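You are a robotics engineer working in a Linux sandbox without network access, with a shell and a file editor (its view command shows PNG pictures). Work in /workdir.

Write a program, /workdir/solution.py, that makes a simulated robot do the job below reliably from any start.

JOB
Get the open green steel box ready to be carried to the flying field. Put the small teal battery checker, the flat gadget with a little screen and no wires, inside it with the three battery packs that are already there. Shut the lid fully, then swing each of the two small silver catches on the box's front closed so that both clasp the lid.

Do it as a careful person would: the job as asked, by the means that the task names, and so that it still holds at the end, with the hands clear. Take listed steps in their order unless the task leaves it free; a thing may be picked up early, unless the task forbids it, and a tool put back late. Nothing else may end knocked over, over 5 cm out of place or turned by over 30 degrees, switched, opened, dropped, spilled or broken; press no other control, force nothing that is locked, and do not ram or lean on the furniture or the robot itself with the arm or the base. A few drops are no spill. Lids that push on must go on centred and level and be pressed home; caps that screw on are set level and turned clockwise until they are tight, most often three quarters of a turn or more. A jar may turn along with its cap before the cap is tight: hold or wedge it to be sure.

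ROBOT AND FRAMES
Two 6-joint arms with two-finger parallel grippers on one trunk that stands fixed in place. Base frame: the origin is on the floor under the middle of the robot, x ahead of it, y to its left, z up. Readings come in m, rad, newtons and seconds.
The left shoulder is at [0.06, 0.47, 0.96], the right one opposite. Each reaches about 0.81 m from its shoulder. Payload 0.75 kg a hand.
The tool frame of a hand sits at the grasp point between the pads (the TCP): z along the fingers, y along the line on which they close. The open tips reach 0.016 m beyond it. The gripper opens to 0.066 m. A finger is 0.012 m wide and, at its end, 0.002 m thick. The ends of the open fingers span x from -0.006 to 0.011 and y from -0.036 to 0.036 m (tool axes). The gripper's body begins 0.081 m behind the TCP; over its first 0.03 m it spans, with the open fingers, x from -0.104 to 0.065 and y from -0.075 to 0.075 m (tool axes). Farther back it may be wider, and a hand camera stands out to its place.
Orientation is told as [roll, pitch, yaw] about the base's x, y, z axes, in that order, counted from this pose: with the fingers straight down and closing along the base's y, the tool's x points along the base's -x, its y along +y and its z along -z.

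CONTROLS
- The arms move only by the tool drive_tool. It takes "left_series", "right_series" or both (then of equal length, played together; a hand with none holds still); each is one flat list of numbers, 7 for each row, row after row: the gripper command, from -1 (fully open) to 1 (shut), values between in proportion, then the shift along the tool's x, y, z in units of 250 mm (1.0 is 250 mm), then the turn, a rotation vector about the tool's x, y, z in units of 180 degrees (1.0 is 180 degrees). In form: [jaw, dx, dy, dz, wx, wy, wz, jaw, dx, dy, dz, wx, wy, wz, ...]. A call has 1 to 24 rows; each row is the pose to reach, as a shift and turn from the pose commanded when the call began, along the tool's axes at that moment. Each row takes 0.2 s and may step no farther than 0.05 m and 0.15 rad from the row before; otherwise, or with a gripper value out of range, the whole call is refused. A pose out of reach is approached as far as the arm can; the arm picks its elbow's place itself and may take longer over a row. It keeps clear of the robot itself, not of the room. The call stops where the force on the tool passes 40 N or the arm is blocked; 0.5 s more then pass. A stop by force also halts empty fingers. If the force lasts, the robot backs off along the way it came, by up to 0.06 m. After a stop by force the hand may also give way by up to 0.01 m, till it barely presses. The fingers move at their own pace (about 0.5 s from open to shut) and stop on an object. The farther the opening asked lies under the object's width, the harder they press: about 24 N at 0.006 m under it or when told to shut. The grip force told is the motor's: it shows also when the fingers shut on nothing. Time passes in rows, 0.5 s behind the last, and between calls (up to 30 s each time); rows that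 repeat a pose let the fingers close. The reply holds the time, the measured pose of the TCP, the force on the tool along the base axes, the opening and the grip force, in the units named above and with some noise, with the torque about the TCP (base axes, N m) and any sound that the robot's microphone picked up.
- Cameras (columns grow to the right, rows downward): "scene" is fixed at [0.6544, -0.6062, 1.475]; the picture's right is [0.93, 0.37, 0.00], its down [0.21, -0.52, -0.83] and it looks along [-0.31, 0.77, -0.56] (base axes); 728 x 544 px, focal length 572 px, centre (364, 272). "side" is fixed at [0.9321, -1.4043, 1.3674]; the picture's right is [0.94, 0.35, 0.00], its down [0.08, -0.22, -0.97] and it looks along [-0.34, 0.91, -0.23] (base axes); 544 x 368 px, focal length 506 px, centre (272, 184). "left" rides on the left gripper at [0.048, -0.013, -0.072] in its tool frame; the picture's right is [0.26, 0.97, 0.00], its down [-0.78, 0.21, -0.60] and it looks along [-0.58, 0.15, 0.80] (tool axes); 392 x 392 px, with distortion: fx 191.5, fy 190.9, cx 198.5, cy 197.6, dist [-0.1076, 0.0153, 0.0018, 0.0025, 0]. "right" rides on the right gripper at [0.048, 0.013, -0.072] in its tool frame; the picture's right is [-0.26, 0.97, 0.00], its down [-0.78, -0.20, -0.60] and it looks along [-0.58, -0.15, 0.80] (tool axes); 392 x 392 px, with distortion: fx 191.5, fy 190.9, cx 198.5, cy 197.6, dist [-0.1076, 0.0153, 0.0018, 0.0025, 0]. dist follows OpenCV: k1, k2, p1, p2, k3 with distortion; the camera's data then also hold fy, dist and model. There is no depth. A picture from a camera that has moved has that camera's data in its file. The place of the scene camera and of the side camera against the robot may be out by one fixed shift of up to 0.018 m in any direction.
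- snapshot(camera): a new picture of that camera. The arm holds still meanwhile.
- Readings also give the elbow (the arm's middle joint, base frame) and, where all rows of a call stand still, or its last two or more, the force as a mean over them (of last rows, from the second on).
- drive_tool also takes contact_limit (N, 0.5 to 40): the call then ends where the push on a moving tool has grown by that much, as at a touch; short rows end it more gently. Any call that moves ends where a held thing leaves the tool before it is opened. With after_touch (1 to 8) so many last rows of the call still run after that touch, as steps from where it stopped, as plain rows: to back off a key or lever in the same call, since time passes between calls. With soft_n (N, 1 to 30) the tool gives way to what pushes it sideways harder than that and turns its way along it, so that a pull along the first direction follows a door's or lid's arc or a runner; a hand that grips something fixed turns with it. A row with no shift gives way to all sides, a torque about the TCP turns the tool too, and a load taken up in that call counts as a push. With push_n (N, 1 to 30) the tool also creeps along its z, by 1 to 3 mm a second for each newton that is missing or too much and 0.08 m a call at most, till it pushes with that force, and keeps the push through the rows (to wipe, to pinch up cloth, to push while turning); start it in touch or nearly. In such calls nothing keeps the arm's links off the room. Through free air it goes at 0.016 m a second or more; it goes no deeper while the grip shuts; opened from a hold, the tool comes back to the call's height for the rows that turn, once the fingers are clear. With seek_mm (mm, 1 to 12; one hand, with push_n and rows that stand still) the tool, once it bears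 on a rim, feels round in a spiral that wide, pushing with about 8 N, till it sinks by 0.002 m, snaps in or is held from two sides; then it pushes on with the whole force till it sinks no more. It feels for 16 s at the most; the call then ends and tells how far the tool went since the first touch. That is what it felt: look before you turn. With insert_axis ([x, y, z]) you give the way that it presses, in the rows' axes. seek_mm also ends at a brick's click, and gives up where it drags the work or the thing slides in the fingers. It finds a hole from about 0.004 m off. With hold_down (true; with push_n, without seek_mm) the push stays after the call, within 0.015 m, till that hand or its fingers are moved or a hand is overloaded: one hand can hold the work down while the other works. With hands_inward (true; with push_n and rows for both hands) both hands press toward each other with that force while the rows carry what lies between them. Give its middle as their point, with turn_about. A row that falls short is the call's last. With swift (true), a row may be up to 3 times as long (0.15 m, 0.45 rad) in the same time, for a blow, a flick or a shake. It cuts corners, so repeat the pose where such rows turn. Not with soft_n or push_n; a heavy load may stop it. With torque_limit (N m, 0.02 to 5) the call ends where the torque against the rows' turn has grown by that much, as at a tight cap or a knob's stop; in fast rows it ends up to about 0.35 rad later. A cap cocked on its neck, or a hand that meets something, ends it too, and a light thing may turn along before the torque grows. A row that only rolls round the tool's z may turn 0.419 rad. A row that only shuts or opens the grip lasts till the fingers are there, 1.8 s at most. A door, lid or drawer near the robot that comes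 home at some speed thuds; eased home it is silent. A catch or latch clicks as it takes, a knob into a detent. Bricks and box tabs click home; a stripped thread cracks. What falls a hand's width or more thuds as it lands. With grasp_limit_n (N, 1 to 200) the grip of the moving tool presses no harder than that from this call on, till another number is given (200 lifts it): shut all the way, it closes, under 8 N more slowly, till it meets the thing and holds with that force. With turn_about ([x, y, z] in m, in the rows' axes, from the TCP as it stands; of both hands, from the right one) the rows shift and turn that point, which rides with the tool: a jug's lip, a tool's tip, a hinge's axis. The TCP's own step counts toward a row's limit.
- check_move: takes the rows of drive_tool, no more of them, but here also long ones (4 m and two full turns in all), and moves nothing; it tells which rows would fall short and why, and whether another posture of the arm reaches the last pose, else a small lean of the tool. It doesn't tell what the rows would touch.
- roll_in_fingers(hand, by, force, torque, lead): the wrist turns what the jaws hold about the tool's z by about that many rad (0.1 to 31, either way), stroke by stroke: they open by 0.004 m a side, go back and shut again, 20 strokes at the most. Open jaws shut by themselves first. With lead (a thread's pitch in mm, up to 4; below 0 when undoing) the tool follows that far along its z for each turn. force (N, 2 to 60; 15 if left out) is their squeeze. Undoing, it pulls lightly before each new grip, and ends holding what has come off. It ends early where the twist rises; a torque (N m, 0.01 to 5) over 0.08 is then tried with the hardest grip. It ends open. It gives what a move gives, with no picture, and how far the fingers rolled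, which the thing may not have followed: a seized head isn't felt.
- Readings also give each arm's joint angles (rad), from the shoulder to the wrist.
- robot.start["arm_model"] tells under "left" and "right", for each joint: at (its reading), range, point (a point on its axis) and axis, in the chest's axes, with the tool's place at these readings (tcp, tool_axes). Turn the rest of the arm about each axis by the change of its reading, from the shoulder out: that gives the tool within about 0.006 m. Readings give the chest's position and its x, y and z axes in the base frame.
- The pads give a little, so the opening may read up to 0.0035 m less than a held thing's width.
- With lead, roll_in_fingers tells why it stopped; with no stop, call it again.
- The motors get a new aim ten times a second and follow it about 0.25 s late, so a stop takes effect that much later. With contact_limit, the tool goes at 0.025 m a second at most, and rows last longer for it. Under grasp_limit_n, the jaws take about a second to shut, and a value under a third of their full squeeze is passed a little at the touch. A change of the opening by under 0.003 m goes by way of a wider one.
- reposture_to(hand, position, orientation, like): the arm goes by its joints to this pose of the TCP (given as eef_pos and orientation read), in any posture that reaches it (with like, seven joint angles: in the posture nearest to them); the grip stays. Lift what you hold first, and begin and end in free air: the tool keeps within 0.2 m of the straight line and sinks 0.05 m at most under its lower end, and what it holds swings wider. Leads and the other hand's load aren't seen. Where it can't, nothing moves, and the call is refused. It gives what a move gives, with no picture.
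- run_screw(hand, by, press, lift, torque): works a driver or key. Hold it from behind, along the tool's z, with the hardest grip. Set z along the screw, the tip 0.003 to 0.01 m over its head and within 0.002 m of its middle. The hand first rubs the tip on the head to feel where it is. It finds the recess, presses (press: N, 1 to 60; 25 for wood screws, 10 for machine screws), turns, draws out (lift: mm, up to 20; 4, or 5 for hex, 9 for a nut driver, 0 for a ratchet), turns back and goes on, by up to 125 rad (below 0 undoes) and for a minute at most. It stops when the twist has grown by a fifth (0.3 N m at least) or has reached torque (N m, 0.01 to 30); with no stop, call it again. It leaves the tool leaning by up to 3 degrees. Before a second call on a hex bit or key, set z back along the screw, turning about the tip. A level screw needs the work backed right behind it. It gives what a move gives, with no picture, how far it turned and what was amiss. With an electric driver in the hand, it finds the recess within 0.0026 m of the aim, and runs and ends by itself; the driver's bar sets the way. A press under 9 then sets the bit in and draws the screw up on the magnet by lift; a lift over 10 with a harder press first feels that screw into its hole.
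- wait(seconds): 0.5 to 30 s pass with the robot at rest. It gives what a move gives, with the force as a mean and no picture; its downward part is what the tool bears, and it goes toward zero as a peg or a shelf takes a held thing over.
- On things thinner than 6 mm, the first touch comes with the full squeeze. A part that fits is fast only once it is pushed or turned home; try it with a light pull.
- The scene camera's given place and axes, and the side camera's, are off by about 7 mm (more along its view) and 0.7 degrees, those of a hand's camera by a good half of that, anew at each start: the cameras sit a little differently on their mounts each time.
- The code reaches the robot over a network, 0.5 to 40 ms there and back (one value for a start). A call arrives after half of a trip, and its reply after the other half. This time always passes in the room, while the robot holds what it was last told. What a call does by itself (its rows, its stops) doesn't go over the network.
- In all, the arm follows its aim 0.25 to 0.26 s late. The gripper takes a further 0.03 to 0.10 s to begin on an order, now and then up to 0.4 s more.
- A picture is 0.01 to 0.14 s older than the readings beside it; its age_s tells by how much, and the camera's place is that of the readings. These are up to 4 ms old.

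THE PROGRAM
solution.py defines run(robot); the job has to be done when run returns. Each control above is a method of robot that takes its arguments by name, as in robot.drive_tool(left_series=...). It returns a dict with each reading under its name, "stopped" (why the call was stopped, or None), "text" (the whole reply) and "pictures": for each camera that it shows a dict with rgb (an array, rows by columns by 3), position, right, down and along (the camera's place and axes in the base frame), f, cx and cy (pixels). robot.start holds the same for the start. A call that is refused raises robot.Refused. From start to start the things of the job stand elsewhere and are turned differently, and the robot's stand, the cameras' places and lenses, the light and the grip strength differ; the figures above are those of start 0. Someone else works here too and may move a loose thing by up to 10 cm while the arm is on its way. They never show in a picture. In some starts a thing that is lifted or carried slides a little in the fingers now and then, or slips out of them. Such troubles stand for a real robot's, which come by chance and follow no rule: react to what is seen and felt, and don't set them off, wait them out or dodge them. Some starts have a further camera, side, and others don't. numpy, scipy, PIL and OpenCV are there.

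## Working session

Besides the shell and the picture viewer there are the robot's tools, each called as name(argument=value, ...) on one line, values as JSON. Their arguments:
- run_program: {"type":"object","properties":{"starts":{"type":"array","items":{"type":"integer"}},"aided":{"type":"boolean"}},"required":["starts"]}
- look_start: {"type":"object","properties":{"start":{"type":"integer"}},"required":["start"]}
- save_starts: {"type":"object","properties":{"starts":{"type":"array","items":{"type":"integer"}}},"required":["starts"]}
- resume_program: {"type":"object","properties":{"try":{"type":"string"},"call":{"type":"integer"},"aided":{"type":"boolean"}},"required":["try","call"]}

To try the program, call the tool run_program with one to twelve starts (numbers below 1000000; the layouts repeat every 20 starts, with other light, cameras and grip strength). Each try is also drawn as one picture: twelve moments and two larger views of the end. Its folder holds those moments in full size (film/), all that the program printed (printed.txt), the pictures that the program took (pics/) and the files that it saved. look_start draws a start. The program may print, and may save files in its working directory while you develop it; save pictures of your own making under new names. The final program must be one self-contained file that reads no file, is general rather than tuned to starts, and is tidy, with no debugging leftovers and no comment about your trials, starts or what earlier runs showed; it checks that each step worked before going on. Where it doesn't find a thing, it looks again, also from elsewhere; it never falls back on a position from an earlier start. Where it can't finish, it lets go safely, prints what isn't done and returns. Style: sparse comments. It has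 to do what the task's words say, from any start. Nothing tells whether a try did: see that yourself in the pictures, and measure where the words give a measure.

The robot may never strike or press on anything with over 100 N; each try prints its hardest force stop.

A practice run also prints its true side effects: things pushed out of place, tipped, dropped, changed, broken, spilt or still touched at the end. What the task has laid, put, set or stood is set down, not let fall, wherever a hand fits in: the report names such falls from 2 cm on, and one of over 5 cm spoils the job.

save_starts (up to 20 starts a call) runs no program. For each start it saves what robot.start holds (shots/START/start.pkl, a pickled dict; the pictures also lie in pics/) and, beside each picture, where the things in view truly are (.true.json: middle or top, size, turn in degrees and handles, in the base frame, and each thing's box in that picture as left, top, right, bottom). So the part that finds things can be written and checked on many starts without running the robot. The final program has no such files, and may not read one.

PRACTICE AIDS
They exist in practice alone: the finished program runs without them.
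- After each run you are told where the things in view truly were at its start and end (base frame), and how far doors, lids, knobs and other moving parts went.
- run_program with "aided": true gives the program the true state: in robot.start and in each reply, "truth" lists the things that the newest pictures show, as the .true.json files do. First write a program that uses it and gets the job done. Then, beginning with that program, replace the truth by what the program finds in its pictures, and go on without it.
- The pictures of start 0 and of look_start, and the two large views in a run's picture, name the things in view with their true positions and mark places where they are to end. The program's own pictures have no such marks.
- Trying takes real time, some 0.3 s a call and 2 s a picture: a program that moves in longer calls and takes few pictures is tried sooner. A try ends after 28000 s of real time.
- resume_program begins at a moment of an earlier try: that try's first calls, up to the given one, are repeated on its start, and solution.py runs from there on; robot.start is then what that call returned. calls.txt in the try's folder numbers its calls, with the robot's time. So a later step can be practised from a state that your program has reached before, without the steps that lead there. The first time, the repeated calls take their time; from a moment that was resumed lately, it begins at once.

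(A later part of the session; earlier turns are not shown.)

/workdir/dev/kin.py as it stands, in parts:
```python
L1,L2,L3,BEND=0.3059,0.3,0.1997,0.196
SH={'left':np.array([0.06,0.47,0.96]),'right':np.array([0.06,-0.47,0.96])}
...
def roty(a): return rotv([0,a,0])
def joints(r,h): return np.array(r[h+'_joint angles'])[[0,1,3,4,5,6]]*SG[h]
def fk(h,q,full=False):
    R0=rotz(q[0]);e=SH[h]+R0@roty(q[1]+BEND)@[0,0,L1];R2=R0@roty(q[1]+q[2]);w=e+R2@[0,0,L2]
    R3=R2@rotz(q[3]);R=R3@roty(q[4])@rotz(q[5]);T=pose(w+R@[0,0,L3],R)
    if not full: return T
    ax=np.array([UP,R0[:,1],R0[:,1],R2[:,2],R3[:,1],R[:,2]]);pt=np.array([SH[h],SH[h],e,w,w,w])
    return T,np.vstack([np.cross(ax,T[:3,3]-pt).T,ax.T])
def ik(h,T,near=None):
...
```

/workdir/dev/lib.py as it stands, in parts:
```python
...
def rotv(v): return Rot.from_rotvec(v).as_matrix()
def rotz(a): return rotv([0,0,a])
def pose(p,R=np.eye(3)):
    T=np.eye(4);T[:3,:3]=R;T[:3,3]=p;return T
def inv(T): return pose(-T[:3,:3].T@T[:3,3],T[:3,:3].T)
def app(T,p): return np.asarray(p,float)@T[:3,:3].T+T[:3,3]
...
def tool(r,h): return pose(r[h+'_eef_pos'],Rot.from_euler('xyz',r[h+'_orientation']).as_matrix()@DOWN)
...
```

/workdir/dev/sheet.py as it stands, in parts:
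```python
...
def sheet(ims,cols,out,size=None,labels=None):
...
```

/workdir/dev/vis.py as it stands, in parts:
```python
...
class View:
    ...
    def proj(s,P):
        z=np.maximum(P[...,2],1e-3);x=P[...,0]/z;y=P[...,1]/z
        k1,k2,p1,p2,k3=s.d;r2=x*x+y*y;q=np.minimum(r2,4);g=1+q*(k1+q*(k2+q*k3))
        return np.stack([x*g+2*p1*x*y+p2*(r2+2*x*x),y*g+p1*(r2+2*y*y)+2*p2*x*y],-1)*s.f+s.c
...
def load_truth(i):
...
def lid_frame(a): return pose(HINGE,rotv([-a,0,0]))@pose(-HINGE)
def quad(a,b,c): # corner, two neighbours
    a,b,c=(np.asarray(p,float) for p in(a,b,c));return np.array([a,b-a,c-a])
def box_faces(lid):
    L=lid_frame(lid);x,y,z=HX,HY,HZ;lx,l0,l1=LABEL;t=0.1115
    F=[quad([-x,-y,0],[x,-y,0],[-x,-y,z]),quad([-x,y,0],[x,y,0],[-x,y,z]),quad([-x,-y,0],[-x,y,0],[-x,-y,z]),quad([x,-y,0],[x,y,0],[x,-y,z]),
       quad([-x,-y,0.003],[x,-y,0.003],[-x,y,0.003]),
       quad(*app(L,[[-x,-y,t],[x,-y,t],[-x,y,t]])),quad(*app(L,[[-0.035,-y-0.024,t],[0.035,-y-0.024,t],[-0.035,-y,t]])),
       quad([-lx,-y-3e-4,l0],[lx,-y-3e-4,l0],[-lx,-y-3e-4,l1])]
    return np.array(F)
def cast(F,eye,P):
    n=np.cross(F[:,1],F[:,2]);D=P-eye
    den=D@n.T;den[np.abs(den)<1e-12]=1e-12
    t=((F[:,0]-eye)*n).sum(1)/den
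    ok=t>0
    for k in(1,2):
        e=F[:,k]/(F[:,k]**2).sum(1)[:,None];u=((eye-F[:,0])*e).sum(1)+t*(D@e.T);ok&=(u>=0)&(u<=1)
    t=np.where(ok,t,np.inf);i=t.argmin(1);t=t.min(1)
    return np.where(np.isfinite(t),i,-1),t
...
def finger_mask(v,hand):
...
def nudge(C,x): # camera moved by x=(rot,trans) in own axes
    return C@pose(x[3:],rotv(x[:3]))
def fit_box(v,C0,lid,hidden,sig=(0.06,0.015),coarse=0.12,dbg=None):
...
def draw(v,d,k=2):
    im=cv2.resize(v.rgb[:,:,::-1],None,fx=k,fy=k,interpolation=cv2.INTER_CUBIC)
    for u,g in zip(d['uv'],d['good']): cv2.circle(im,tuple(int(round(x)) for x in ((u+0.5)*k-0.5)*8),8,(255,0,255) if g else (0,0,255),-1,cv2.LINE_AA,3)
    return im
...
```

```bash
cd /workdir; cat > dev/t6.py <<'E'
from dev.lib import *
from scipy.optimize import least_squares
np.set_printoptions(precision=1,suppress=True,linewidth=200,floatmode='fixed')
def loads(q):
    re=L1*np.sin(q[1]+BEND);rw=L2*np.sin(q[1]+q[2]);R=roty(q[1]+q[2])@rotz(q[3])@roty(q[4]);rt=L3*R[0,2]
    return np.array([0,(2.2*re+1.5*rw+0.5*rt),(1.5*rw+0.5*rt),0,0,0])
for mode in (0,1,2):
 for run in('004_start0','004_start8'):
  st,log,tr=pickle.load(open(f'runs/{run}/log.pkl','rb'))
  for h in SH:
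    T0=tool(st,h);rec=[(T,r) for hh,T,r in tr if hh==h]
    Q=np.array([joints(r,h) for T,r in rec]);JJ=[fk(h,q,True)[1] for q in Q];M=[tool(r,h) for T,r in rec]
    dQ=np.diff(np.vstack([joints(st,h),Q]),axis=0);small=np.r_[False,[np.linalg.norm(rec[i][0][:3,3]-rec[i-1][0][:3,3])<0.04 for i in range(1,len(rec))]]
    LD=np.array([loads(q) for q in Q])
    def res(x,ret=False):
        C=T0@pose(x[:3]*1e-3,rotv(x[3:6]*1e-3));E=[];prev=T0;pm=T0
        for (T,r),q,J,m in zip(rec,Q,JJ,M):
            D=inv(prev)@T;prev=T
            if mode==0: C=C@D
            elif mode==1: C=pose(C[:3,3]+pm[:3,:3]@D[:3,3],pm[:3,:3]@D[:3,:3]@pm[:3,:3].T@C[:3,:3])
            else: C=pose(C[:3,3]+pm[:3,:3]@D[:3,3],C[:3,:3]@D[:3,:3])
            pm=m
            E.append(np.linalg.solve(J,np.r_[C[:3,3]-m[:3,3],Rot.from_matrix(C[:3,:3]@m[:3,:3].T).as_rotvec()])*1000)
        E=np.array(E);m=(np.abs(dQ)>0.006)&(small[:,None])&(Q[:,2:3]>0.7)
        pred=np.sign(dQ)*(x[6:12]+LD*np.r_[0,x[12:14],0,0,0])+LD*np.r_[0,x[14:16],0,0,0]
        R=np.where(m,E-pred,0)
        if ret: return R,m,E
        return np.r_[R.ravel(),x[:6]*0.05,x[12:14]*0.1]
    o=least_squares(res,np.zeros(16),loss='soft_l1',f_scale=2);R,m,E=res(o.x,True)
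    print(mode,run,h,'off',o.x[:6],'fric',o.x[6:12],'f/l',o.x[12:14],'sag/l',o.x[14:16],'rms',np.sqrt((R**2).sum(0)/m.sum(0)))
E
python3 -m dev.t6
```

```text
0 004_start0 left off [ 0.5 -1.4  1.2 -1.7 -3.3 -1.5] fric [ 2.7 21.5  7.9  2.6  3.7  2.5] f/l [-0.3  1.0] sag/l [-7.2 -7.6] rms [2.3 3.5 5.7 2.2 3.7 3.1]
0 004_start0 right off [  3.1 -11.8   6.7 -23.9 -12.8   0.5] fric [ 3.4 14.0  8.9  2.7  2.2  3.1] f/l [10.4  2.7] sag/l [-41.1   3.5] rms [ 4.2  3.4 26.4  4.6 20.5  5.5]
0 004_start8 left off [ 1.2  2.8 -6.0 12.5 -9.5  0.4] fric [ 2.6 13.2 10.5  2.8  2.6  3.2] f/l [ 9.6 -2.1] sag/l [-28.8  -1.1] rms [1.0 2.2 3.7 0.9 4.3 2.7]
0 004_start8 right off [  1.8  -2.1  -6.9 -13.4  -8.7  -0.8] fric [ 2.6 25.2 13.3  0.2  5.5  3.3] f/l [-1.6 -7.3] sag/l [-28.0  -7.6] rms [0.8 3.8 5.3 3.0 3.6 1.6]
1 004_start0 left off [-4.2  1.4  7.4 10.2 -6.7 14.0] fric [ 1.1 37.2  3.6  0.4  5.4  0.5] f/l [-19.5  14.3] sag/l [-6.6 -2.0] rms [4.6 5.1 5.0 9.0 6.1 8.8]
1 004_start0 right off [ -6.1  -4.6  43.9  28.5   4.3 -25.8] fric [ 2.5 51.9  0.9 -6.0 -1.7  0.4] f/l [-34.2  13.3] sag/l [  52.6 -101.6] rms [ 7.3  7.2 39.9 16.7 23.1  7.8]
1 004_start8 left off [ -4.5  -1.7   6.0   5.7 -17.1  23.3] fric [ 5.7 12.1 10.6 22.5  0.6 11.4] f/l [ 9.3 -3.7] sag/l [ -2.5 -46.3] rms [ 5.1  3.5  6.1  9.3  8.1 12.1]
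1 004_start8 right off [-1.3 -0.7  8.7 -2.2 -0.5 -0.5] fric [ 1.0 23.0  8.4 -2.9  3.6  2.8] f/l [-0.8 -3.4] sag/l [ -7.4 -17.6] rms [2.6 3.5 4.6 3.0 4.1 7.0]
2 004_start0 left off [ -1.5   5.0  10.7 -14.6   3.8  -2.0] fric [ 2.9 28.9 -1.9  0.9  5.6  2.7] f/l [-9.4 23.3] sag/l [-11.6  36.9] rms [2.3 4.4 4.9 3.4 6.4 4.5]
2 004_start0 right off [ -2.1  -6.1  20.0 -17.1  -9.0  -3.6] fric [ 3.8 31.1  1.7  1.0  2.8  2.7] f/l [-6.8 15.0] sag/l [ -5.4 -61.5] rms [ 6.3  4.3 35.7  6.2 23.9  7.6]
2 004_start8 left off [ -4.5  -0.2   3.4  16.0 -10.0  -0.6] fric [2.2 4.2 9.5 2.9 3.9 3.3] f/l [20.5  0.8] sag/l [-13.3 -39.7] rms [1.5 2.8 4.2 0.7 5.1 2.8]
2 004_start8 right off [ 1.2  1.1  8.9 -5.4 10.1 -0.4] fric [  2.3  30.9   3.8 -13.9   5.4   2.9] f/l [-8.3  6.7] sag/l [ -5.5 -25.0] rms [1.2 3.3 6.4 2.2 4.7 2.4]
```

```bash
cd /workdir; cat > dev/t7.py <<'E'
from dev.lib import *
from scipy.optimize import least_squares
np.set_printoptions(precision=1,suppress=True,linewidth=200,floatmode='fixed')
def loads(q):
    re=L1*np.sin(q[1]+BEND);rw=L2*np.sin(q[1]+q[2]);R=roty(q[1]+q[2])@rotz(q[3])@roty(q[4]);rt=L3*R[0,2]
    return np.array([0,(2.2*re+1.5*rw+0.5*rt),(1.5*rw+0.5*rt),0,0,0])
D=[]
for run in('004_start0','004_start8'):
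  st,log,tr=pickle.load(open(f'runs/{run}/log.pkl','rb'))
  for h in SH: D.append((run,h,st,[(T,r) for hh,T,r in tr if hh==h]))
def sim(x,d,show=False):
    run,h,st,rec=d;x=x*1e-3
    f=lambda q:x[:6]+loads(q)*np.r_[0,x[6:8],0,0,0];sag=lambda q:loads(q)*np.r_[0,x[8:10],0,0,0]
    prev=tool(st,h);q=ik(h,prev,joints(st,h));e=np.zeros(6);out=[]
    for T,r in rec:
        Dm=inv(prev)@T;prev=T;qc=q+e+sag(q);C=fk(h,qc)@Dm;qn=ik(h,C,q if np.linalg.norm(Dm[:3,3])<0.04 else joints(r,h));qm=ik(h,tool(r,h),joints(r,h))
        small=np.linalg.norm(Dm[:3,3])<0.04
        if qm is None: qm=joints(r,h)
        if qn is None: qn=qm+sag(qm)+f(qm)*np.sign(qm-q);bad=True
        else: bad=False
        if small: ep=np.clip(qn-sag(qm)-q,-f(qm),f(qm))
        else:
            qb=ik(h,fk(h,qc)@pose(Dm[:3,3]*0.85,rotv(Rot.from_matrix(Dm[:3,:3]).as_rotvec()*0.85)),qm)
            ep=f(qm)*np.sign(qn-(qb if qb is not None else q))
        qp=qn-sag(qm)-ep;err=(fk(h,qp)[:3,3]-tool(r,h)[:3,3])*1000
        if show: print(small,err,(qp-qm)*1000,'dq',(qm-q)*1000,'q2 %.2f'%qm[2])
        out.append(np.r_[err,(qp-qm)*100]*(0 if bad else 1 if small else 0.3))
        e=np.clip(qn-qm-sag(qm),-f(qm),f(qm));mv=(np.abs(qm-q)>0.006)&small;e=np.where(mv,np.sign(qm-q)*f(qm),e);q=qm
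    return np.array(out)
x0=np.array([2.7,14,9,2.7,3.7,2.8,9,0,-15,-5.])
for d in D:
    o=least_squares(lambda x:np.r_[sim(x,d).ravel(),(x-x0)*0.1],x0,loss='soft_l1',diff_step=1e-2);R=sim(o.x,d);print(d[:2],o.x,np.sqrt((R**2).mean(0))[:3])
o=least_squares(lambda x:np.concatenate([sim(x,d).ravel() for d in D]+[(x-x0)*0.1]),x0,loss='soft_l1',diff_step=1e-2);print(o.x)
np.set_printoptions(precision=0,floatmode='fixed');sim(o.x,D[3],True)
E
python3 -m dev.t7
```

```text
('004_start0', 'left') [  2.9   0.8   4.4   3.1   3.4   4.5  22.9   5.5 -22.3  -7.4] [0.6 0.9 0.8]
('004_start0', 'right') [  1.4   7.2   9.5   2.6   6.3   0.5  13.0  -4.6 -27.3 -12.7] [0.8 0.8 1.9]
('004_start8', 'left') [  2.5   3.8   8.9   1.9   4.8   3.9  19.7   1.8 -28.7 -14.7] [0.4 0.5 0.9]
('004_start8', 'right') [  2.9  11.7   8.2   2.7   3.9   4.3  11.0  -2.2 -29.0  -5.5] [0.5 0.6 1.1]
[  2.6   2.5   6.5   2.1   4.5   3.3  20.4   2.5 -26.9  -9.3]
False [-1. -1.  3.] [-6. -6. -5.  4.  3. -8.] dq [-1061.  -609.   834.    15.  -219. -1052.] q2 1.63
False [ 2.  0. -1.] [-5.  1. -0.  3. -3. -1.] dq [1298. 1073. -956. -252. -159. 1346.] q2 0.67
True [ 2. -0.  1.] [-5.  1. -6.  3.  2. -1.] dq [ -13.  -65.  215.   -2. -115.    9.] q2 0.89
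True [-0.  0. -1.] [ 1. -2.  6. -2. -5.  1.] dq [  -5.   51. -152.    2.   61.  -14.] q2 0.73
True [0. 0. 2.] [-0. -1. -7.  0.  4. -4.] dq [ 21.   1.  60.  -0. -52.  36.] q2 0.79
True [-1. -2.  1.] [  1. -12.  19.  -2.  -3.   2.] dq [  33.   29.  -44. -238.  -30. -504.] q2 0.75
True [ 1.  2. -2.] [ -1.  11. -13.  -0.  -1.  -0.] dq [-20. -17. 111.   0. -67.   0.] q2 0.86
True [-0.  0.  0.] [ 1.  2. -3. -0.  1. -1.] dq [ 21.  12. -49.  -1.  10.  20.] q2 0.81
True [-0. -1.  1.] [-0. -3.  3.  1.  1. -1.] dq [  0.  14. -69.  -1.  46. -22.] q2 0.74
False [-1.  1. -1.] [ 1.  3.  0.  6. -3.  4.] dq [-257.  -12.  162.  768. -424.   24.] q2 0.91
True [-0.  0. -2.] [0. 3. 0. 1. 0. 2.] dq [ -0. -18.  36.   1. -18.  -2.] q2 0.94
True [-0.  0. -0.] [ 1.  2. -4. -2.  3.  5.] dq [ 37. -54.  72.  -9. -31.  29.] q2 1.01
True [-0. -1. -2.] [-1.  1.  3.  2.  2. -3.] dq [ 59.  -1. -13. -28. -14.  68.] q2 1.00
False [-1. -2. -2.] [ 2. -1.  9. -6.  2.  1.] dq [   5.  -81.   71. -277.  259.  661.] q2 1.07
True [-1.  0.  1.] [ 2. -1. -0. -2. -0.  1.] dq [-15.  14. -79.   2.  32. -10.] q2 0.99
True [ 0. -0. -2.] [ -1.  -4.  14.   1. -14.  -0.] dq [-17.   4.  31.  -1. -33. -17.] q2 1.02
True [-0.  0.  2.] [ 0. -3. -3.  0.  2.  0.] dq [-21.   3.   9.   4. -12. -22.] q2 1.03
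False [ 1. -0.  4.] [-2. -7.  3.  3. -4. -4.] dq [  33.  256. -412.  213. -147. -470.] q2 0.62
True [1. 1. 2.] [ -1.   3. -13.  -2.   7.   2.] dq [ 20. -34. 127.   0. -57.   2.] q2 0.75
True [-0. -0. -1.] [ 1. -3.  7. -0. -4.  1.] dq [-11.   3. -15.   4.   4. -11.] q2 0.73
True [ 1.  0. -1.] [-1.  1.  3.  0. -5. -1.] dq [ -7.  -1. -65.  -0.  55.   1.] q2 0.67
False [-0. -0.  4.] [ 2. -7. -1. -4.  3. -1.] dq [ 164. -264.  501. -670.  210.   53.] q2 1.17
True [ 0. -0. -0.] [-0.  1. -0. -0.  1. -1.] dq [ -2. -10.  17.  -0.  -3.   1.] q2 1.19
True [0. 0. 1.] [ 0.  0. -3. -0.  3. -0.] dq [-0. -0. -5.  0.  6. -3.] q2 1.18
True [-0.  1. -0.] [ 1.  4. -6. -0.  4. -2.] dq [ 10.  16. -95.   0.  42.  -8.] q2 1.09
False [ 0. -0.  1.] [ -4.  -5.   5.  10.  -6. -10.] dq [-233. -459.  627.  637. -612.  433.] q2 1.71
True [0. 0. 0.] [-0.  0. -0.  0. -1. -0.] dq [-0. -0.  0.  0.  0. -0.] q2 1.71
True [ 0.  0. -0.] [ 1.  0.  1. -2. -2. -3.] dq [-17.  -0. -44.   6.  44.  -7.] q2 1.67
True [-1.  0. -0.] [ 3.  0.  0. -6.  1.  4.] dq [ 1. -0. -0.  0.  4.  3.] q2 1.67
False [ 1. -0. -2.] [-1.  7. -9.  0.  8. -4.] dq [  111.   623. -1043.  -156.   481.   128.] q2 0.62
True [-0.  0. -0.] [ 1. -1.  2. -1. -3.  1.] dq [-1.  1. 21.  1.  7. -1.] q2 0.65
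True [ 1. -1.  0.] [-2.  1. -2.  2.  2. -3.] dq [-7. -5. 20.  0. -3. -7.] q2 0.67
True [-0.  0.  1.] [ 1.  3. -9. -1.  8. -2.] dq [  0.  -3. -38.   1.  10.   2.] q2 0.63
False [ 1. -1. -3.] [-2. -1. 12. -2. -8.  4.] dq [  78.  -33.  261. -421. -214. -172.] q2 0.89
True [ 0. -1. -2.] [-1.  3. -2.  2.  4.  3.] dq [ -8.  -3.   2.   1.  -4. -16.] q2 0.89
True [ 1. -0. -0.] [-1.  3. -5.  0.  4. -2.] dq [  -1.   43. -238.   23.  142.  -64.] q2 0.65
True [-0. -0.  1.] [ 1. -2.  2. -2.  1.  2.] dq [ -1.  14. -28.   2.  14.  -3.] q2 0.62
False [-0. -0.  0.] [0. 0. 0. 0. 0. 0.] dq [   0.  107. -320.   11.  198.  -81.] q2 0.30
False [ 2. -0.  1.] [ 5.  7. -8. -8.  2. -4.] dq [-1258. -1238.  1503.   389.   232. -1384.] q2 1.81
```

```bash
cd /workdir; cat > dev/t8.py <<'E'
from dev.vis import *
from dev.lib import *
from dev.sheet import sheet
import dev.vis as V
V.LABEL=(0.049,0.037,0.073)
np.set_printoptions(precision=1,suppress=True,linewidth=200,floatmode='fixed')
ims=[];ALL=[]
for run,i in(('004_start0',0),('004_start8',8)):
  st,log,tr=pickle.load(open(f'runs/{run}/log.pkl','rb'));B,_=load_truth(i)
  for k,(tag,c,r) in enumerate(log):
    v=View(r['pictures'][c]);d={};o=fit_box(v,inv(B)@v.T,np.radians(105),finger_mask(v,c),dbg=d)
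    if o is None: print('none');continue
    C=o[0];Ct=B@C;T=tool(r,c);Tt=Ct@inv(v.T)@T
    w=Rot.from_matrix(Ct[:3,:3]@v.T[:3,:3].T).as_rotvec();q=joints(r,c);Ra=rotz(q[0])
    if i==0 and k%2==0: print(run,c,'q %.2f'%o[1],o[2],'rot(arm)',np.degrees(Ra.T@w),'tcp(arm)',Ra.T@(Tt[:3,3]-T[:3,3])*1000,'sd',np.sqrt(np.diag(o[3]))[3:]*1000)
    ALL.append((run,c,r,v,C,d))
    if i==8 and k%6==0: ims.append(draw(v,d))
sheet(ims,3,'v/s.png',600)
pickle.dump(ALL,open('v/all.pkl','wb'))
E
python3 -m dev.t8
```

```text
004_start0 left q 0.75 265 rot(arm) [ 1.9 -0.9 -3.8] tcp(arm) [10.3 -4.1  1.3] sd [1.1 0.8 0.4]
004_start0 left q 0.69 260 rot(arm) [ 2.9 -0.8 -2.0] tcp(arm) [ 8.7 -0.4 -1.2] sd [1.5 1.4 0.5]
004_start0 left q 0.68 253 rot(arm) [ 2.0 -1.0 -3.2] tcp(arm) [ 8.9 -2.2  1.9] sd [0.8 0.8 0.3]
004_start0 left q 0.78 234 rot(arm) [ 2.7 -0.5 -1.9] tcp(arm) [ 5.1 -0.2 -4.5] sd [1.1 1.4 0.8]
004_start0 left q 0.69 224 rot(arm) [ 2.6 -0.2 -2.3] tcp(arm) [ 5.8 -1.4 -3.4] sd [1.2 1.7 0.7]
004_start0 left q 0.75 277 rot(arm) [ 2.3 -1.3 -2.1] tcp(arm) [ 8.8 -2.3  4.2] sd [1.1 0.9 0.3]
004_start0 left q 0.68 315 rot(arm) [ 2.6 -0.9 -2.8] tcp(arm) [10.9 -3.8 -0.0] sd [0.9 0.9 0.3]
004_start0 left q 0.78 200 rot(arm) [ 2.2 -1.3 -2.1] tcp(arm) [ 7.7 -5.4  3.8] sd [1.2 1.8 0.9]
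004_start0 left q 0.75 172 rot(arm) [ 2.5 -1.1 -2.3] tcp(arm) [ 0.6  3.8 -2.5] sd [1.0 1.2 0.7]
004_start0 right q 0.74 258 rot(arm) [ 1.9 -1.5 -1.8] tcp(arm) [-5.9  4.2  4.4] sd [1.6 1.9 0.6]
004_start0 right q 0.77 262 rot(arm) [ 3.6 -1.0 -1.5] tcp(arm) [-2.0 -1.3  7.0] sd [1.7 1.3 0.5]
004_start0 right q 0.82 207 rot(arm) [ 3.4 -1.5 -1.0] tcp(arm) [-2.8 -0.9  5.0] sd [2.0 1.6 1.0]
004_start0 right q 0.79 230 rot(arm) [ 2.1 -0.9 -2.4] tcp(arm) [-2.8  4.4  1.0] sd [1.6 1.1 0.9]
004_start0 right q 0.80 284 rot(arm) [ 2.9 -0.7 -1.8] tcp(arm) [-2.8  1.6  5.1] sd [0.8 0.7 0.3]
004_start0 right q 0.72 241 rot(arm) [ 2.3 -1.1 -1.5] tcp(arm) [0.5 4.8 0.9] sd [1.3 1.1 0.7]
004_start0 right q 0.79 302 rot(arm) [ 3.1 -0.7 -1.8] tcp(arm) [-3.2 -2.2  6.0] sd [1.1 1.0 0.3]
004_start0 right q 0.67 257 rot(arm) [ 2.7 -0.8 -2.7] tcp(arm) [-2.5 -3.4  5.1] sd [1.3 0.7 0.4]
004_start0 right q 0.92 240 rot(arm) [ 2.7 -1.3 -1.6] tcp(arm) [-5.3  0.5  4.9] sd [1.5 1.3 1.4]
```

View /workdir/v/s.png

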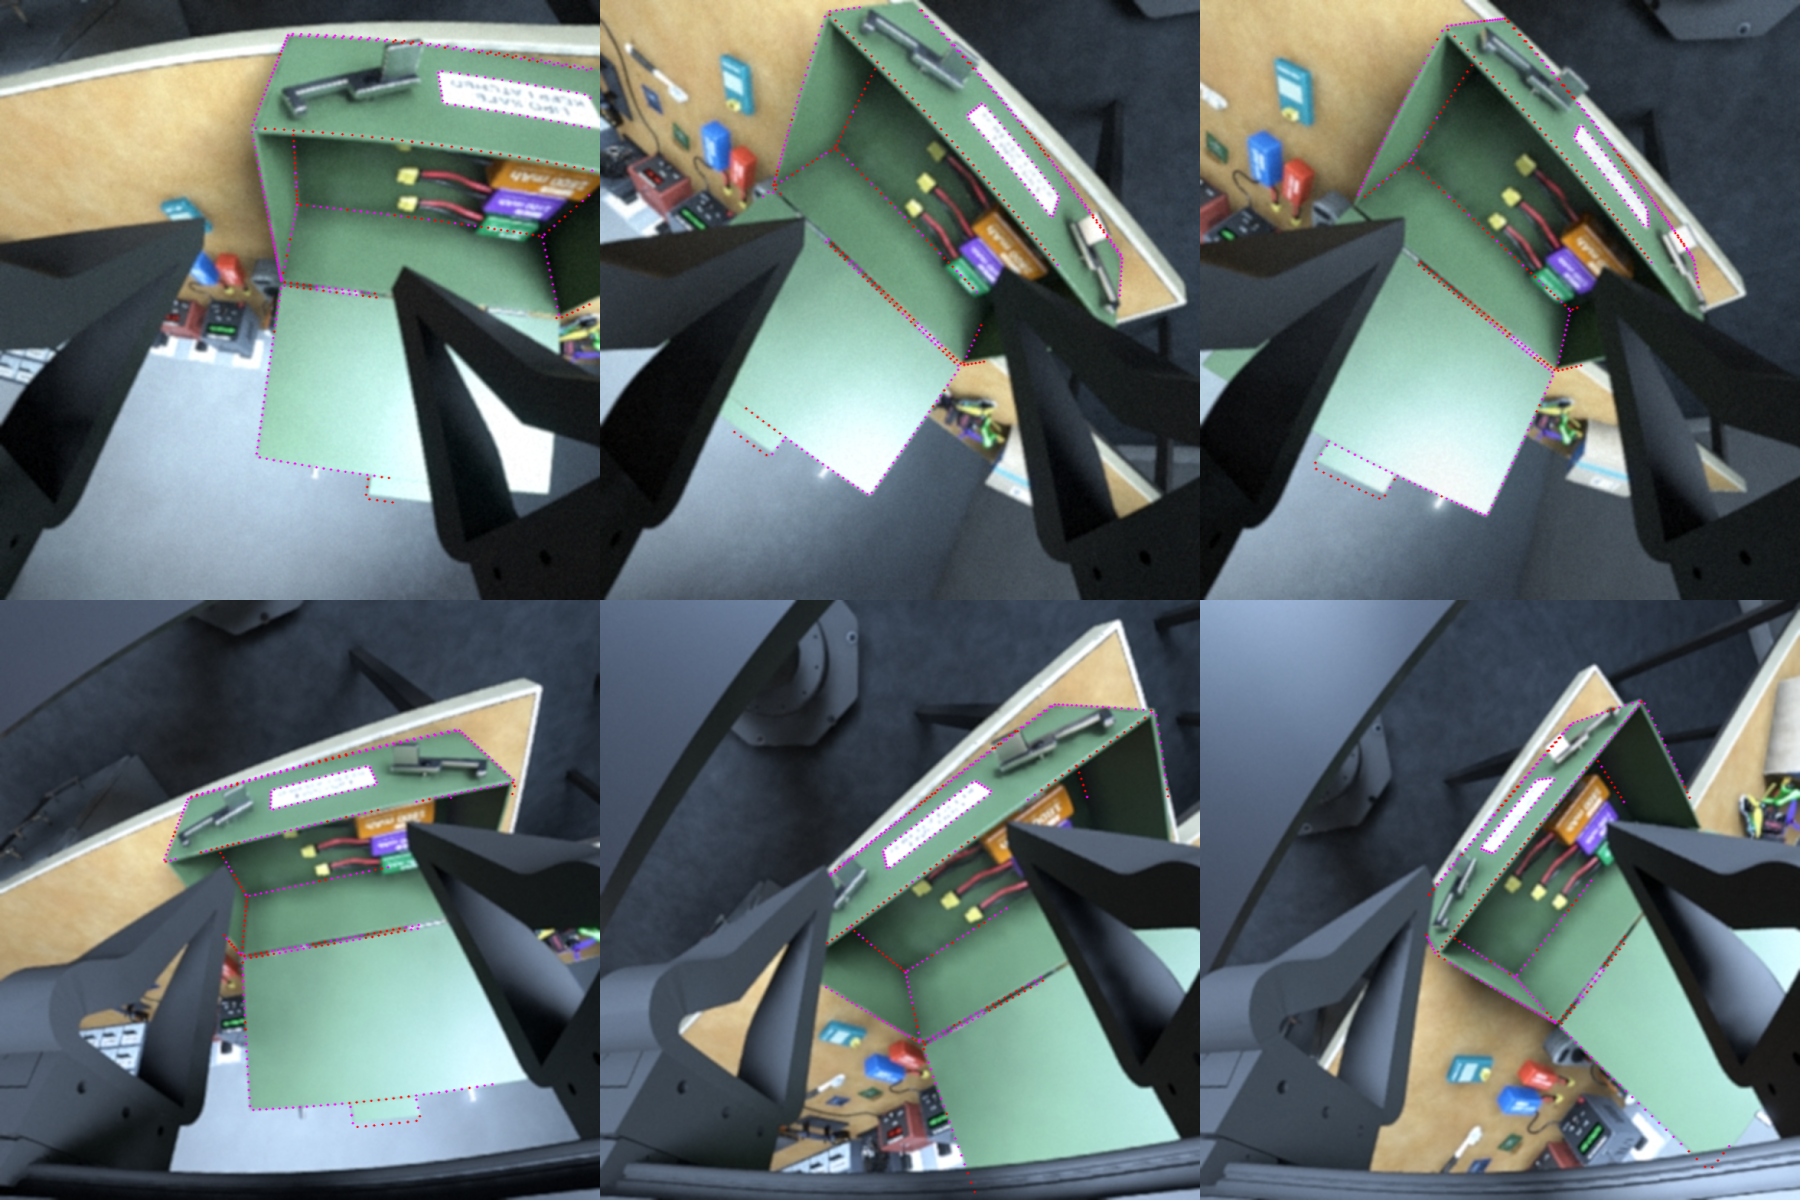

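```bash
cd /workdir; python3 - <<'E'
s=open('dev/vis.py').read()
a=s.index('def box_faces');b=s.index('def cast')
s=s[:a]+'''DIM=dict(x=0.15,y=0.09,z=0.108,lx=0.049,l0=0.037,l1=0.073,lidx=0.15,lidf=0.09,lidb=0.09,lidz=0.109,tabx=0.035,tabf=0.112,tabz=0.112,floor=0.003,top=0.114,topx=0.15,topf=0.09,topb=0.09)
def box_faces(lid):
    L=lid_frame(lid);d=DIM;x,y,z=d['x'],d['y'],d['z'];lx,l0,l1=d['lx'],d['l0'],d['l1'];t=d['lidz'];X=d['lidx'];f=d['lidf'];tz=d['tabz'];tx=d['tabx'];fl=d['floor']
    F=[quad([-x,-y,0],[x,-y,0],[-x,-y,z]),quad([-x,y,0],[x,y,0],[-x,y,z]),quad([-x,-y,0],[-x,y,0],[-x,-y,z]),quad([x,-y,0],[x,y,0],[x,-y,z]),
       quad([-x,-y,fl],[x,-y,fl],[-x,y,fl]),
       quad(*app(L,[[-X,-f,t],[X,-f,t],[-X,d['lidb'],t]])),quad(*app(L,[[-tx,-d['tabf'],tz],[tx,-d['tabf'],tz],[-tx,-f+0.004,tz]])),
       quad([-lx,-y-3e-4,l0],[lx,-y-3e-4,l0],[-lx,-y-3e-4,l1])]
    return np.array(F)
'''+s[b:]
open('dev/vis.py','w').write(s)
E
cat > dev/t9.py <<'E'
from dev.vis import *
import dev.vis as V
ALL=pickle.load(open('v/all.pkl','rb'))
keys=['z','lx','l0','l1','lidx','lidf','lidz','tabx','tabf','tabz','y']
lid=np.radians(105)
def edges(F): return np.array([e for a,u,w in F for e in((a,u),(a,w),(a+u,w),(a+w,u))])
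for it in range(4):
    E0=edges(box_faces(lid));dE=[]
    for k in keys:
        V.DIM[k]+=1e-4;dE.append((edges(box_faces(lid))-E0)/1e-4);V.DIM[k]-=1e-4
    H=np.eye(len(keys))*1e4;b=np.zeros(len(keys));qs=[];out=[]
    for run,c,r,v,C,_ in ALL:
        d={};o=fit_box(v,C,lid,finger_mask(v,c),coarse=0,dbg=d);C=o[0];qs.append(o[1]);out.append((run,c,r,v,C,o[3]))
        P,n,res=d['P'],d['n'],d['r'];w=d['w']/(1+(res/0.8)**2)**2
        t=((P[:,None]-E0[None,:,0])*E0[None,:,1]).sum(2)/(E0[:,1]**2).sum(1);dist=np.linalg.norm(E0[None,:,0]+np.clip(t,0,1)[...,None]*E0[None,:,1]-P[:,None],axis=2);e=dist.argmin(1);t=t[np.arange(len(e)),e]
        Pc=app(inv(C),P);u=v.proj(Pc)
        J=np.column_stack([((v.proj(app(inv(nudge(np.eye(4),x*1e-5)),Pc))-u)*n).sum(1)/1e-5 for x in np.eye(6)])
        K=np.column_stack([((v.proj(app(inv(C),P+1e-5*(D[e,0]+t[:,None]*D[e,1])))-u)*n).sum(1)/1e-5 for D in dE])
        S=np.linalg.solve(J.T@(J*w[:,None]),J.T*w);Kp=K-J@(S@K);rp=res-J@(S@res)
        H+=Kp.T@(Kp*w[:,None]);b+=Kp.T@(w*rp)
    x=np.linalg.solve(H,b)
    for k,dx in zip(keys,x): V.DIM[k]+=dx*1.3
    print('q %.3f'%np.mean(qs),{k:round(float(V.DIM[k]*1000),1) for k in keys})
print(np.sqrt(np.diag(np.linalg.inv(H)))*1000)
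pickle.dump(out,open('v/all2.pkl','wb'))
E
python3 -m dev.t9
```

```text
q 0.792 {'z': 108.6, 'lx': 49.0, 'l0': 37.1, 'l1': 73.5, 'lidx': 151.8, 'lidf': 91.8, 'lidz': 111.9, 'tabx': 35.4, 'tabf': 112.1, 'tabz': 113.9, 'y': 90.1}
q 0.806 {'z': 108.9, 'lx': 48.9, 'l0': 37.2, 'l1': 73.6, 'lidx': 152.7, 'lidf': 92.8, 'lidz': 113.4, 'tabx': 35.6, 'tabf': 112.4, 'tabz': 114.3, 'y': 90.1}
q 0.811 {'z': 109.0, 'lx': 48.9, 'l0': 37.3, 'l1': 73.6, 'lidx': 153.2, 'lidf': 93.4, 'lidz': 114.2, 'tabx': 35.6, 'tabf': 112.7, 'tabz': 114.4, 'y': 90.2}
q 0.812 {'z': 109.1, 'lx': 49.0, 'l0': 37.2, 'l1': 73.6, 'lidx': 153.5, 'lidf': 93.8, 'lidz': 114.6, 'tabx': 35.7, 'tabf': 113.0, 'tabz': 114.5, 'y': 90.2}
[0.1153 0.0602 0.1307 0.1588 0.1422 0.1698 0.301  0.1624 0.2723 0.6679 0.0787]
```

```bash
cd /workdir; cat > dev/t10.py <<'E'
from dev.vis import *
from dev.lib import *
from scipy.optimize import least_squares
np.set_printoptions(precision=1,suppress=True,linewidth=200,floatmode='fixed')
ALL=pickle.load(open('v/all2.pkl','rb'))
def loads(q):
    re=L1*np.sin(q[1]+BEND);rw=L2*np.sin(q[1]+q[2]);R=roty(q[1]+q[2])@rotz(q[3])@roty(q[4]);rt=L3*R[0,2]
    J=fk(h,q,True)[1]
    return np.array([0,(2.2*re+1.5*rw+0.5*rt),(1.5*rw+0.5*rt),-J[2,3]*2,-J[2,4]*2,0])
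for run,i in(('004_start0',0),('004_start8',8)):
  B,_=load_truth(i);st,log,tr=pickle.load(open(f'runs/{run}/log.pkl','rb'))
  for h in SH:
    D=[]
    for a in ALL:
        if a[0]!=run or a[1]!=h: continue
        r=a[2];k=r['k'];q=joints(r,h);dirs=np.zeros(6)
        seq=[joints(st,h)]+[joints(x[2],h) for x in tr[:k+1] if x[0]==h]
        for p,n in zip(seq,seq[1:]): dirs=np.where(np.abs(n-p)>0.005,np.sign(n-p),dirs)
        T=tool(r,h);D.append((q,T,inv(T)@a[3].T,a[4],a[5],dirs,loads(q)))
    for name,use in(('tool only',[0,0,0,1,1]),('offsets',[1,0,0,1,1]),('off+load',[1,1,0,1,1]),('off+load+back',[1,1,1,1,1])):
        def res(x,ret=False):
            out=[];raw=[]
            for q,T,X,C,cov,dirs,ld in D:
                dq=(x[:6]*use[0]+x[6:12]*ld*use[1]+x[12:18]*dirs*use[2])*1e-3
                Ct=inv(B@pose(x[24:27]*1e-3,rotz(x[27]*1e-3)))@fk(h,q+dq)@inv(fk(h,q))@T@pose(x[18:21]*1e-3,rotv(x[21:24]*1e-3))@X
                E=inv(C)@Ct;e=np.r_[Rot.from_matrix(E[:3,:3]).as_rotvec(),E[:3,3]]
                out.append(np.linalg.solve(np.linalg.cholesky(cov+np.diag([0.002**2]*3+[0.0005**2]*3)),e));raw.append(np.r_[e[:3],(Ct@inv(X))[:3,3]-(C@inv(X))[:3,3]]*1000)
            if ret: return np.array(raw)
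            return np.r_[np.concatenate(out),x[:18]/30,x[18:21]/6,x[21:24]/50,x[24:27]/1,x[27]/6]
        o=least_squares(res,np.zeros(28),loss='soft_l1');R=res(o.x,True)
        print(run,h,name,'rms mrad,mm',np.sqrt((R**2).mean(0)),'| dq',o.x[:6],'ld',o.x[7:11],'bk',o.x[12:18],'tool',o.x[18:24])
E
python3 -m dev.t10
```

```text
004_start0 left tool only rms mrad,mm [13.4 14.3 13.0  1.7  3.2  2.5] | dq [0.0 0.0 0.0 0.0 0.0 0.0] ld [0.0 0.0 0.0 0.0] bk [0.0 0.0 0.0 0.0 0.0 0.0] tool [ -5.2  -8.3   7.1  23.6 -35.7   3.2]
004_start0 left offsets rms mrad,mm [4.7 3.8 2.6 0.9 0.5 1.6] | dq [-30.8   2.2  -5.6  57.9 -14.2  -1.4] ld [-0.0 -0.0 -0.0  0.0] bk [ 0.0 -0.0 -0.0 -0.0  0.0 -0.0] tool [-1.7 -0.9  5.0 -1.1  8.0 -8.8]
004_start0 left off+load rms mrad,mm [4.2 4.1 1.9 0.6 0.6 1.3] | dq [-32.1 -15.2   7.1  59.7 -14.8  -1.4] ld [ 12.3 -10.3  17.3  -5.6] bk [ 0.0 -0.0  0.0 -0.0 -0.0  0.0] tool [-2.0 -1.1  5.6 -1.8  7.8 -7.7]
004_start0 left off+load+back rms mrad,mm [4.0 4.3 2.0 0.5 0.6 1.3] | dq [-32.3 -16.9   4.7  59.4 -14.1  -2.1] ld [13.0 -3.1 16.2 -4.0] bk [ 0.3  0.3  0.6 -0.1  0.4  0.3] tool [-1.9 -1.4  5.9 -1.6  7.7 -7.1]
004_start0 right tool only rms mrad,mm [19.7 16.1 10.5  2.8  1.4  3.3] | dq [0.0 0.0 0.0 0.0 0.0 0.0] ld [0.0 0.0 0.0 0.0] bk [0.0 0.0 0.0 0.0 0.0 0.0] tool [  1.6   0.2  -4.4 -35.1  -6.2  28.6]
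004_start0 right offsets rms mrad,mm [3.9 5.1 2.6 1.3 0.6 2.0] | dq [-15.0  -8.6   3.9  46.8  -5.5   1.1] ld [-0.0  0.0 -0.0  0.0] bk [-0.0 -0.0  0.0  0.0 -0.0  0.0] tool [ 3.0  0.2 -3.4 -4.5 -8.4  1.7]
004_start0 right off+load rms mrad,mm [4.2 5.1 2.6 1.2 0.6 2.0] | dq [-15.0  -4.1   0.2  46.5  -4.9   0.9] ld [ -4.4   8.9   3.9 -11.5] bk [ 0.0 -0.0 -0.0 -0.0 -0.0 -0.0] tool [ 2.7  0.2 -3.5 -5.3 -8.4  1.6]
004_start0 right off+load+back rms mrad,mm [4.0 5.2 2.3 1.2 0.6 1.9] | dq [-14.8  -6.9  -1.5  46.7  -5.8  -0.1] ld [-2.3 14.2 -1.5 -5.9] bk [ 0.6 -0.1  0.4 -0.0  0.3  0.4] tool [ 3.0  0.1 -3.5 -4.8 -8.1  2.9]
004_start8 left tool only rms mrad,mm [ 8.2 27.1 12.1  2.5  2.0  3.3] | dq [0.0 0.0 0.0 0.0 0.0 0.0] ld [0.0 0.0 0.0 0.0] bk [0.0 0.0 0.0 0.0 0.0 0.0] tool [  2.3  -2.5   0.2 -17.4 -43.0  49.0]
004_start8 left offsets rms mrad,mm [3.9 5.9 2.3 1.3 0.7 1.4] | dq [-23.0   5.0  -2.1  54.3 -16.2   6.4] ld [-0.0  0.0  0.0 -0.0] bk [-0.0 -0.0 -0.0 -0.0 -0.0 -0.0] tool [ 0.0  0.4  1.8 -4.1 -2.0 25.2]
004_start8 left off+load rms mrad,mm [3.8 4.9 1.7 1.2 0.7 1.2] | dq [-26.4 -14.1   0.6  55.9 -16.5   5.7] ld [15.7  8.9 -1.8  0.1] bk [ 0.0  0.0 -0.0 -0.0 -0.0 -0.0] tool [-0.4  0.6  2.0 -4.6 -1.1 22.7]
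004_start8 left off+load+back rms mrad,mm [3.8 5.0 1.7 1.2 0.7 1.2] | dq [-26.5 -15.9   2.0  56.4 -16.3   5.9] ld [16.9  6.8  0.7 -4.8] bk [ 0.2 -0.1  0.0  0.8 -0.7  0.5] tool [-0.3  0.6  2.3 -5.2 -0.5 21.3]
004_start8 right tool only rms mrad,mm [7.9 8.0 2.2 1.3 1.7 2.9] | dq [0.0 0.0 0.0 0.0 0.0 0.0] ld [0.0 0.0 0.0 0.0] bk [0.0 0.0 0.0 0.0 0.0 0.0] tool [  5.7  -4.1  -7.2 -15.1 -11.9 -11.1]
004_start8 right offsets rms mrad,mm [6.8 7.4 1.4 0.9 1.6 2.0] | dq [ 10.2 -17.0  22.2 -11.2 -25.4  -1.3] ld [ 0.0  0.0 -0.0  0.0] bk [ 0.0 -0.0 -0.0 -0.0  0.0 -0.0] tool [ 4.6 -3.1 -5.3  0.1  3.5 -4.6]
004_start8 right off+load rms mrad,mm [6.6 8.1 1.5 0.9 1.7 1.7] | dq [ 10.4   0.8  11.7 -11.2 -22.1  -1.5] ld [-11.9   8.4   6.0 -17.4] bk [ 0.0 -0.0  0.0 -0.0  0.0 -0.0] tool [ 4.5 -3.7 -5.8 -1.0  2.3 -3.1]
004_start8 right off+load+back rms mrad,mm [6.6 8.4 1.4 0.9 1.7 1.7] | dq [ 10.3   2.1  10.7 -11.0 -21.7  -1.4] ld [-12.5   7.6   7.6 -16.5] bk [ 0.1  0.1  0.1  0.5 -0.0  0.4] tool [ 4.6 -3.9 -5.8 -0.8  2.3 -3.4]
```

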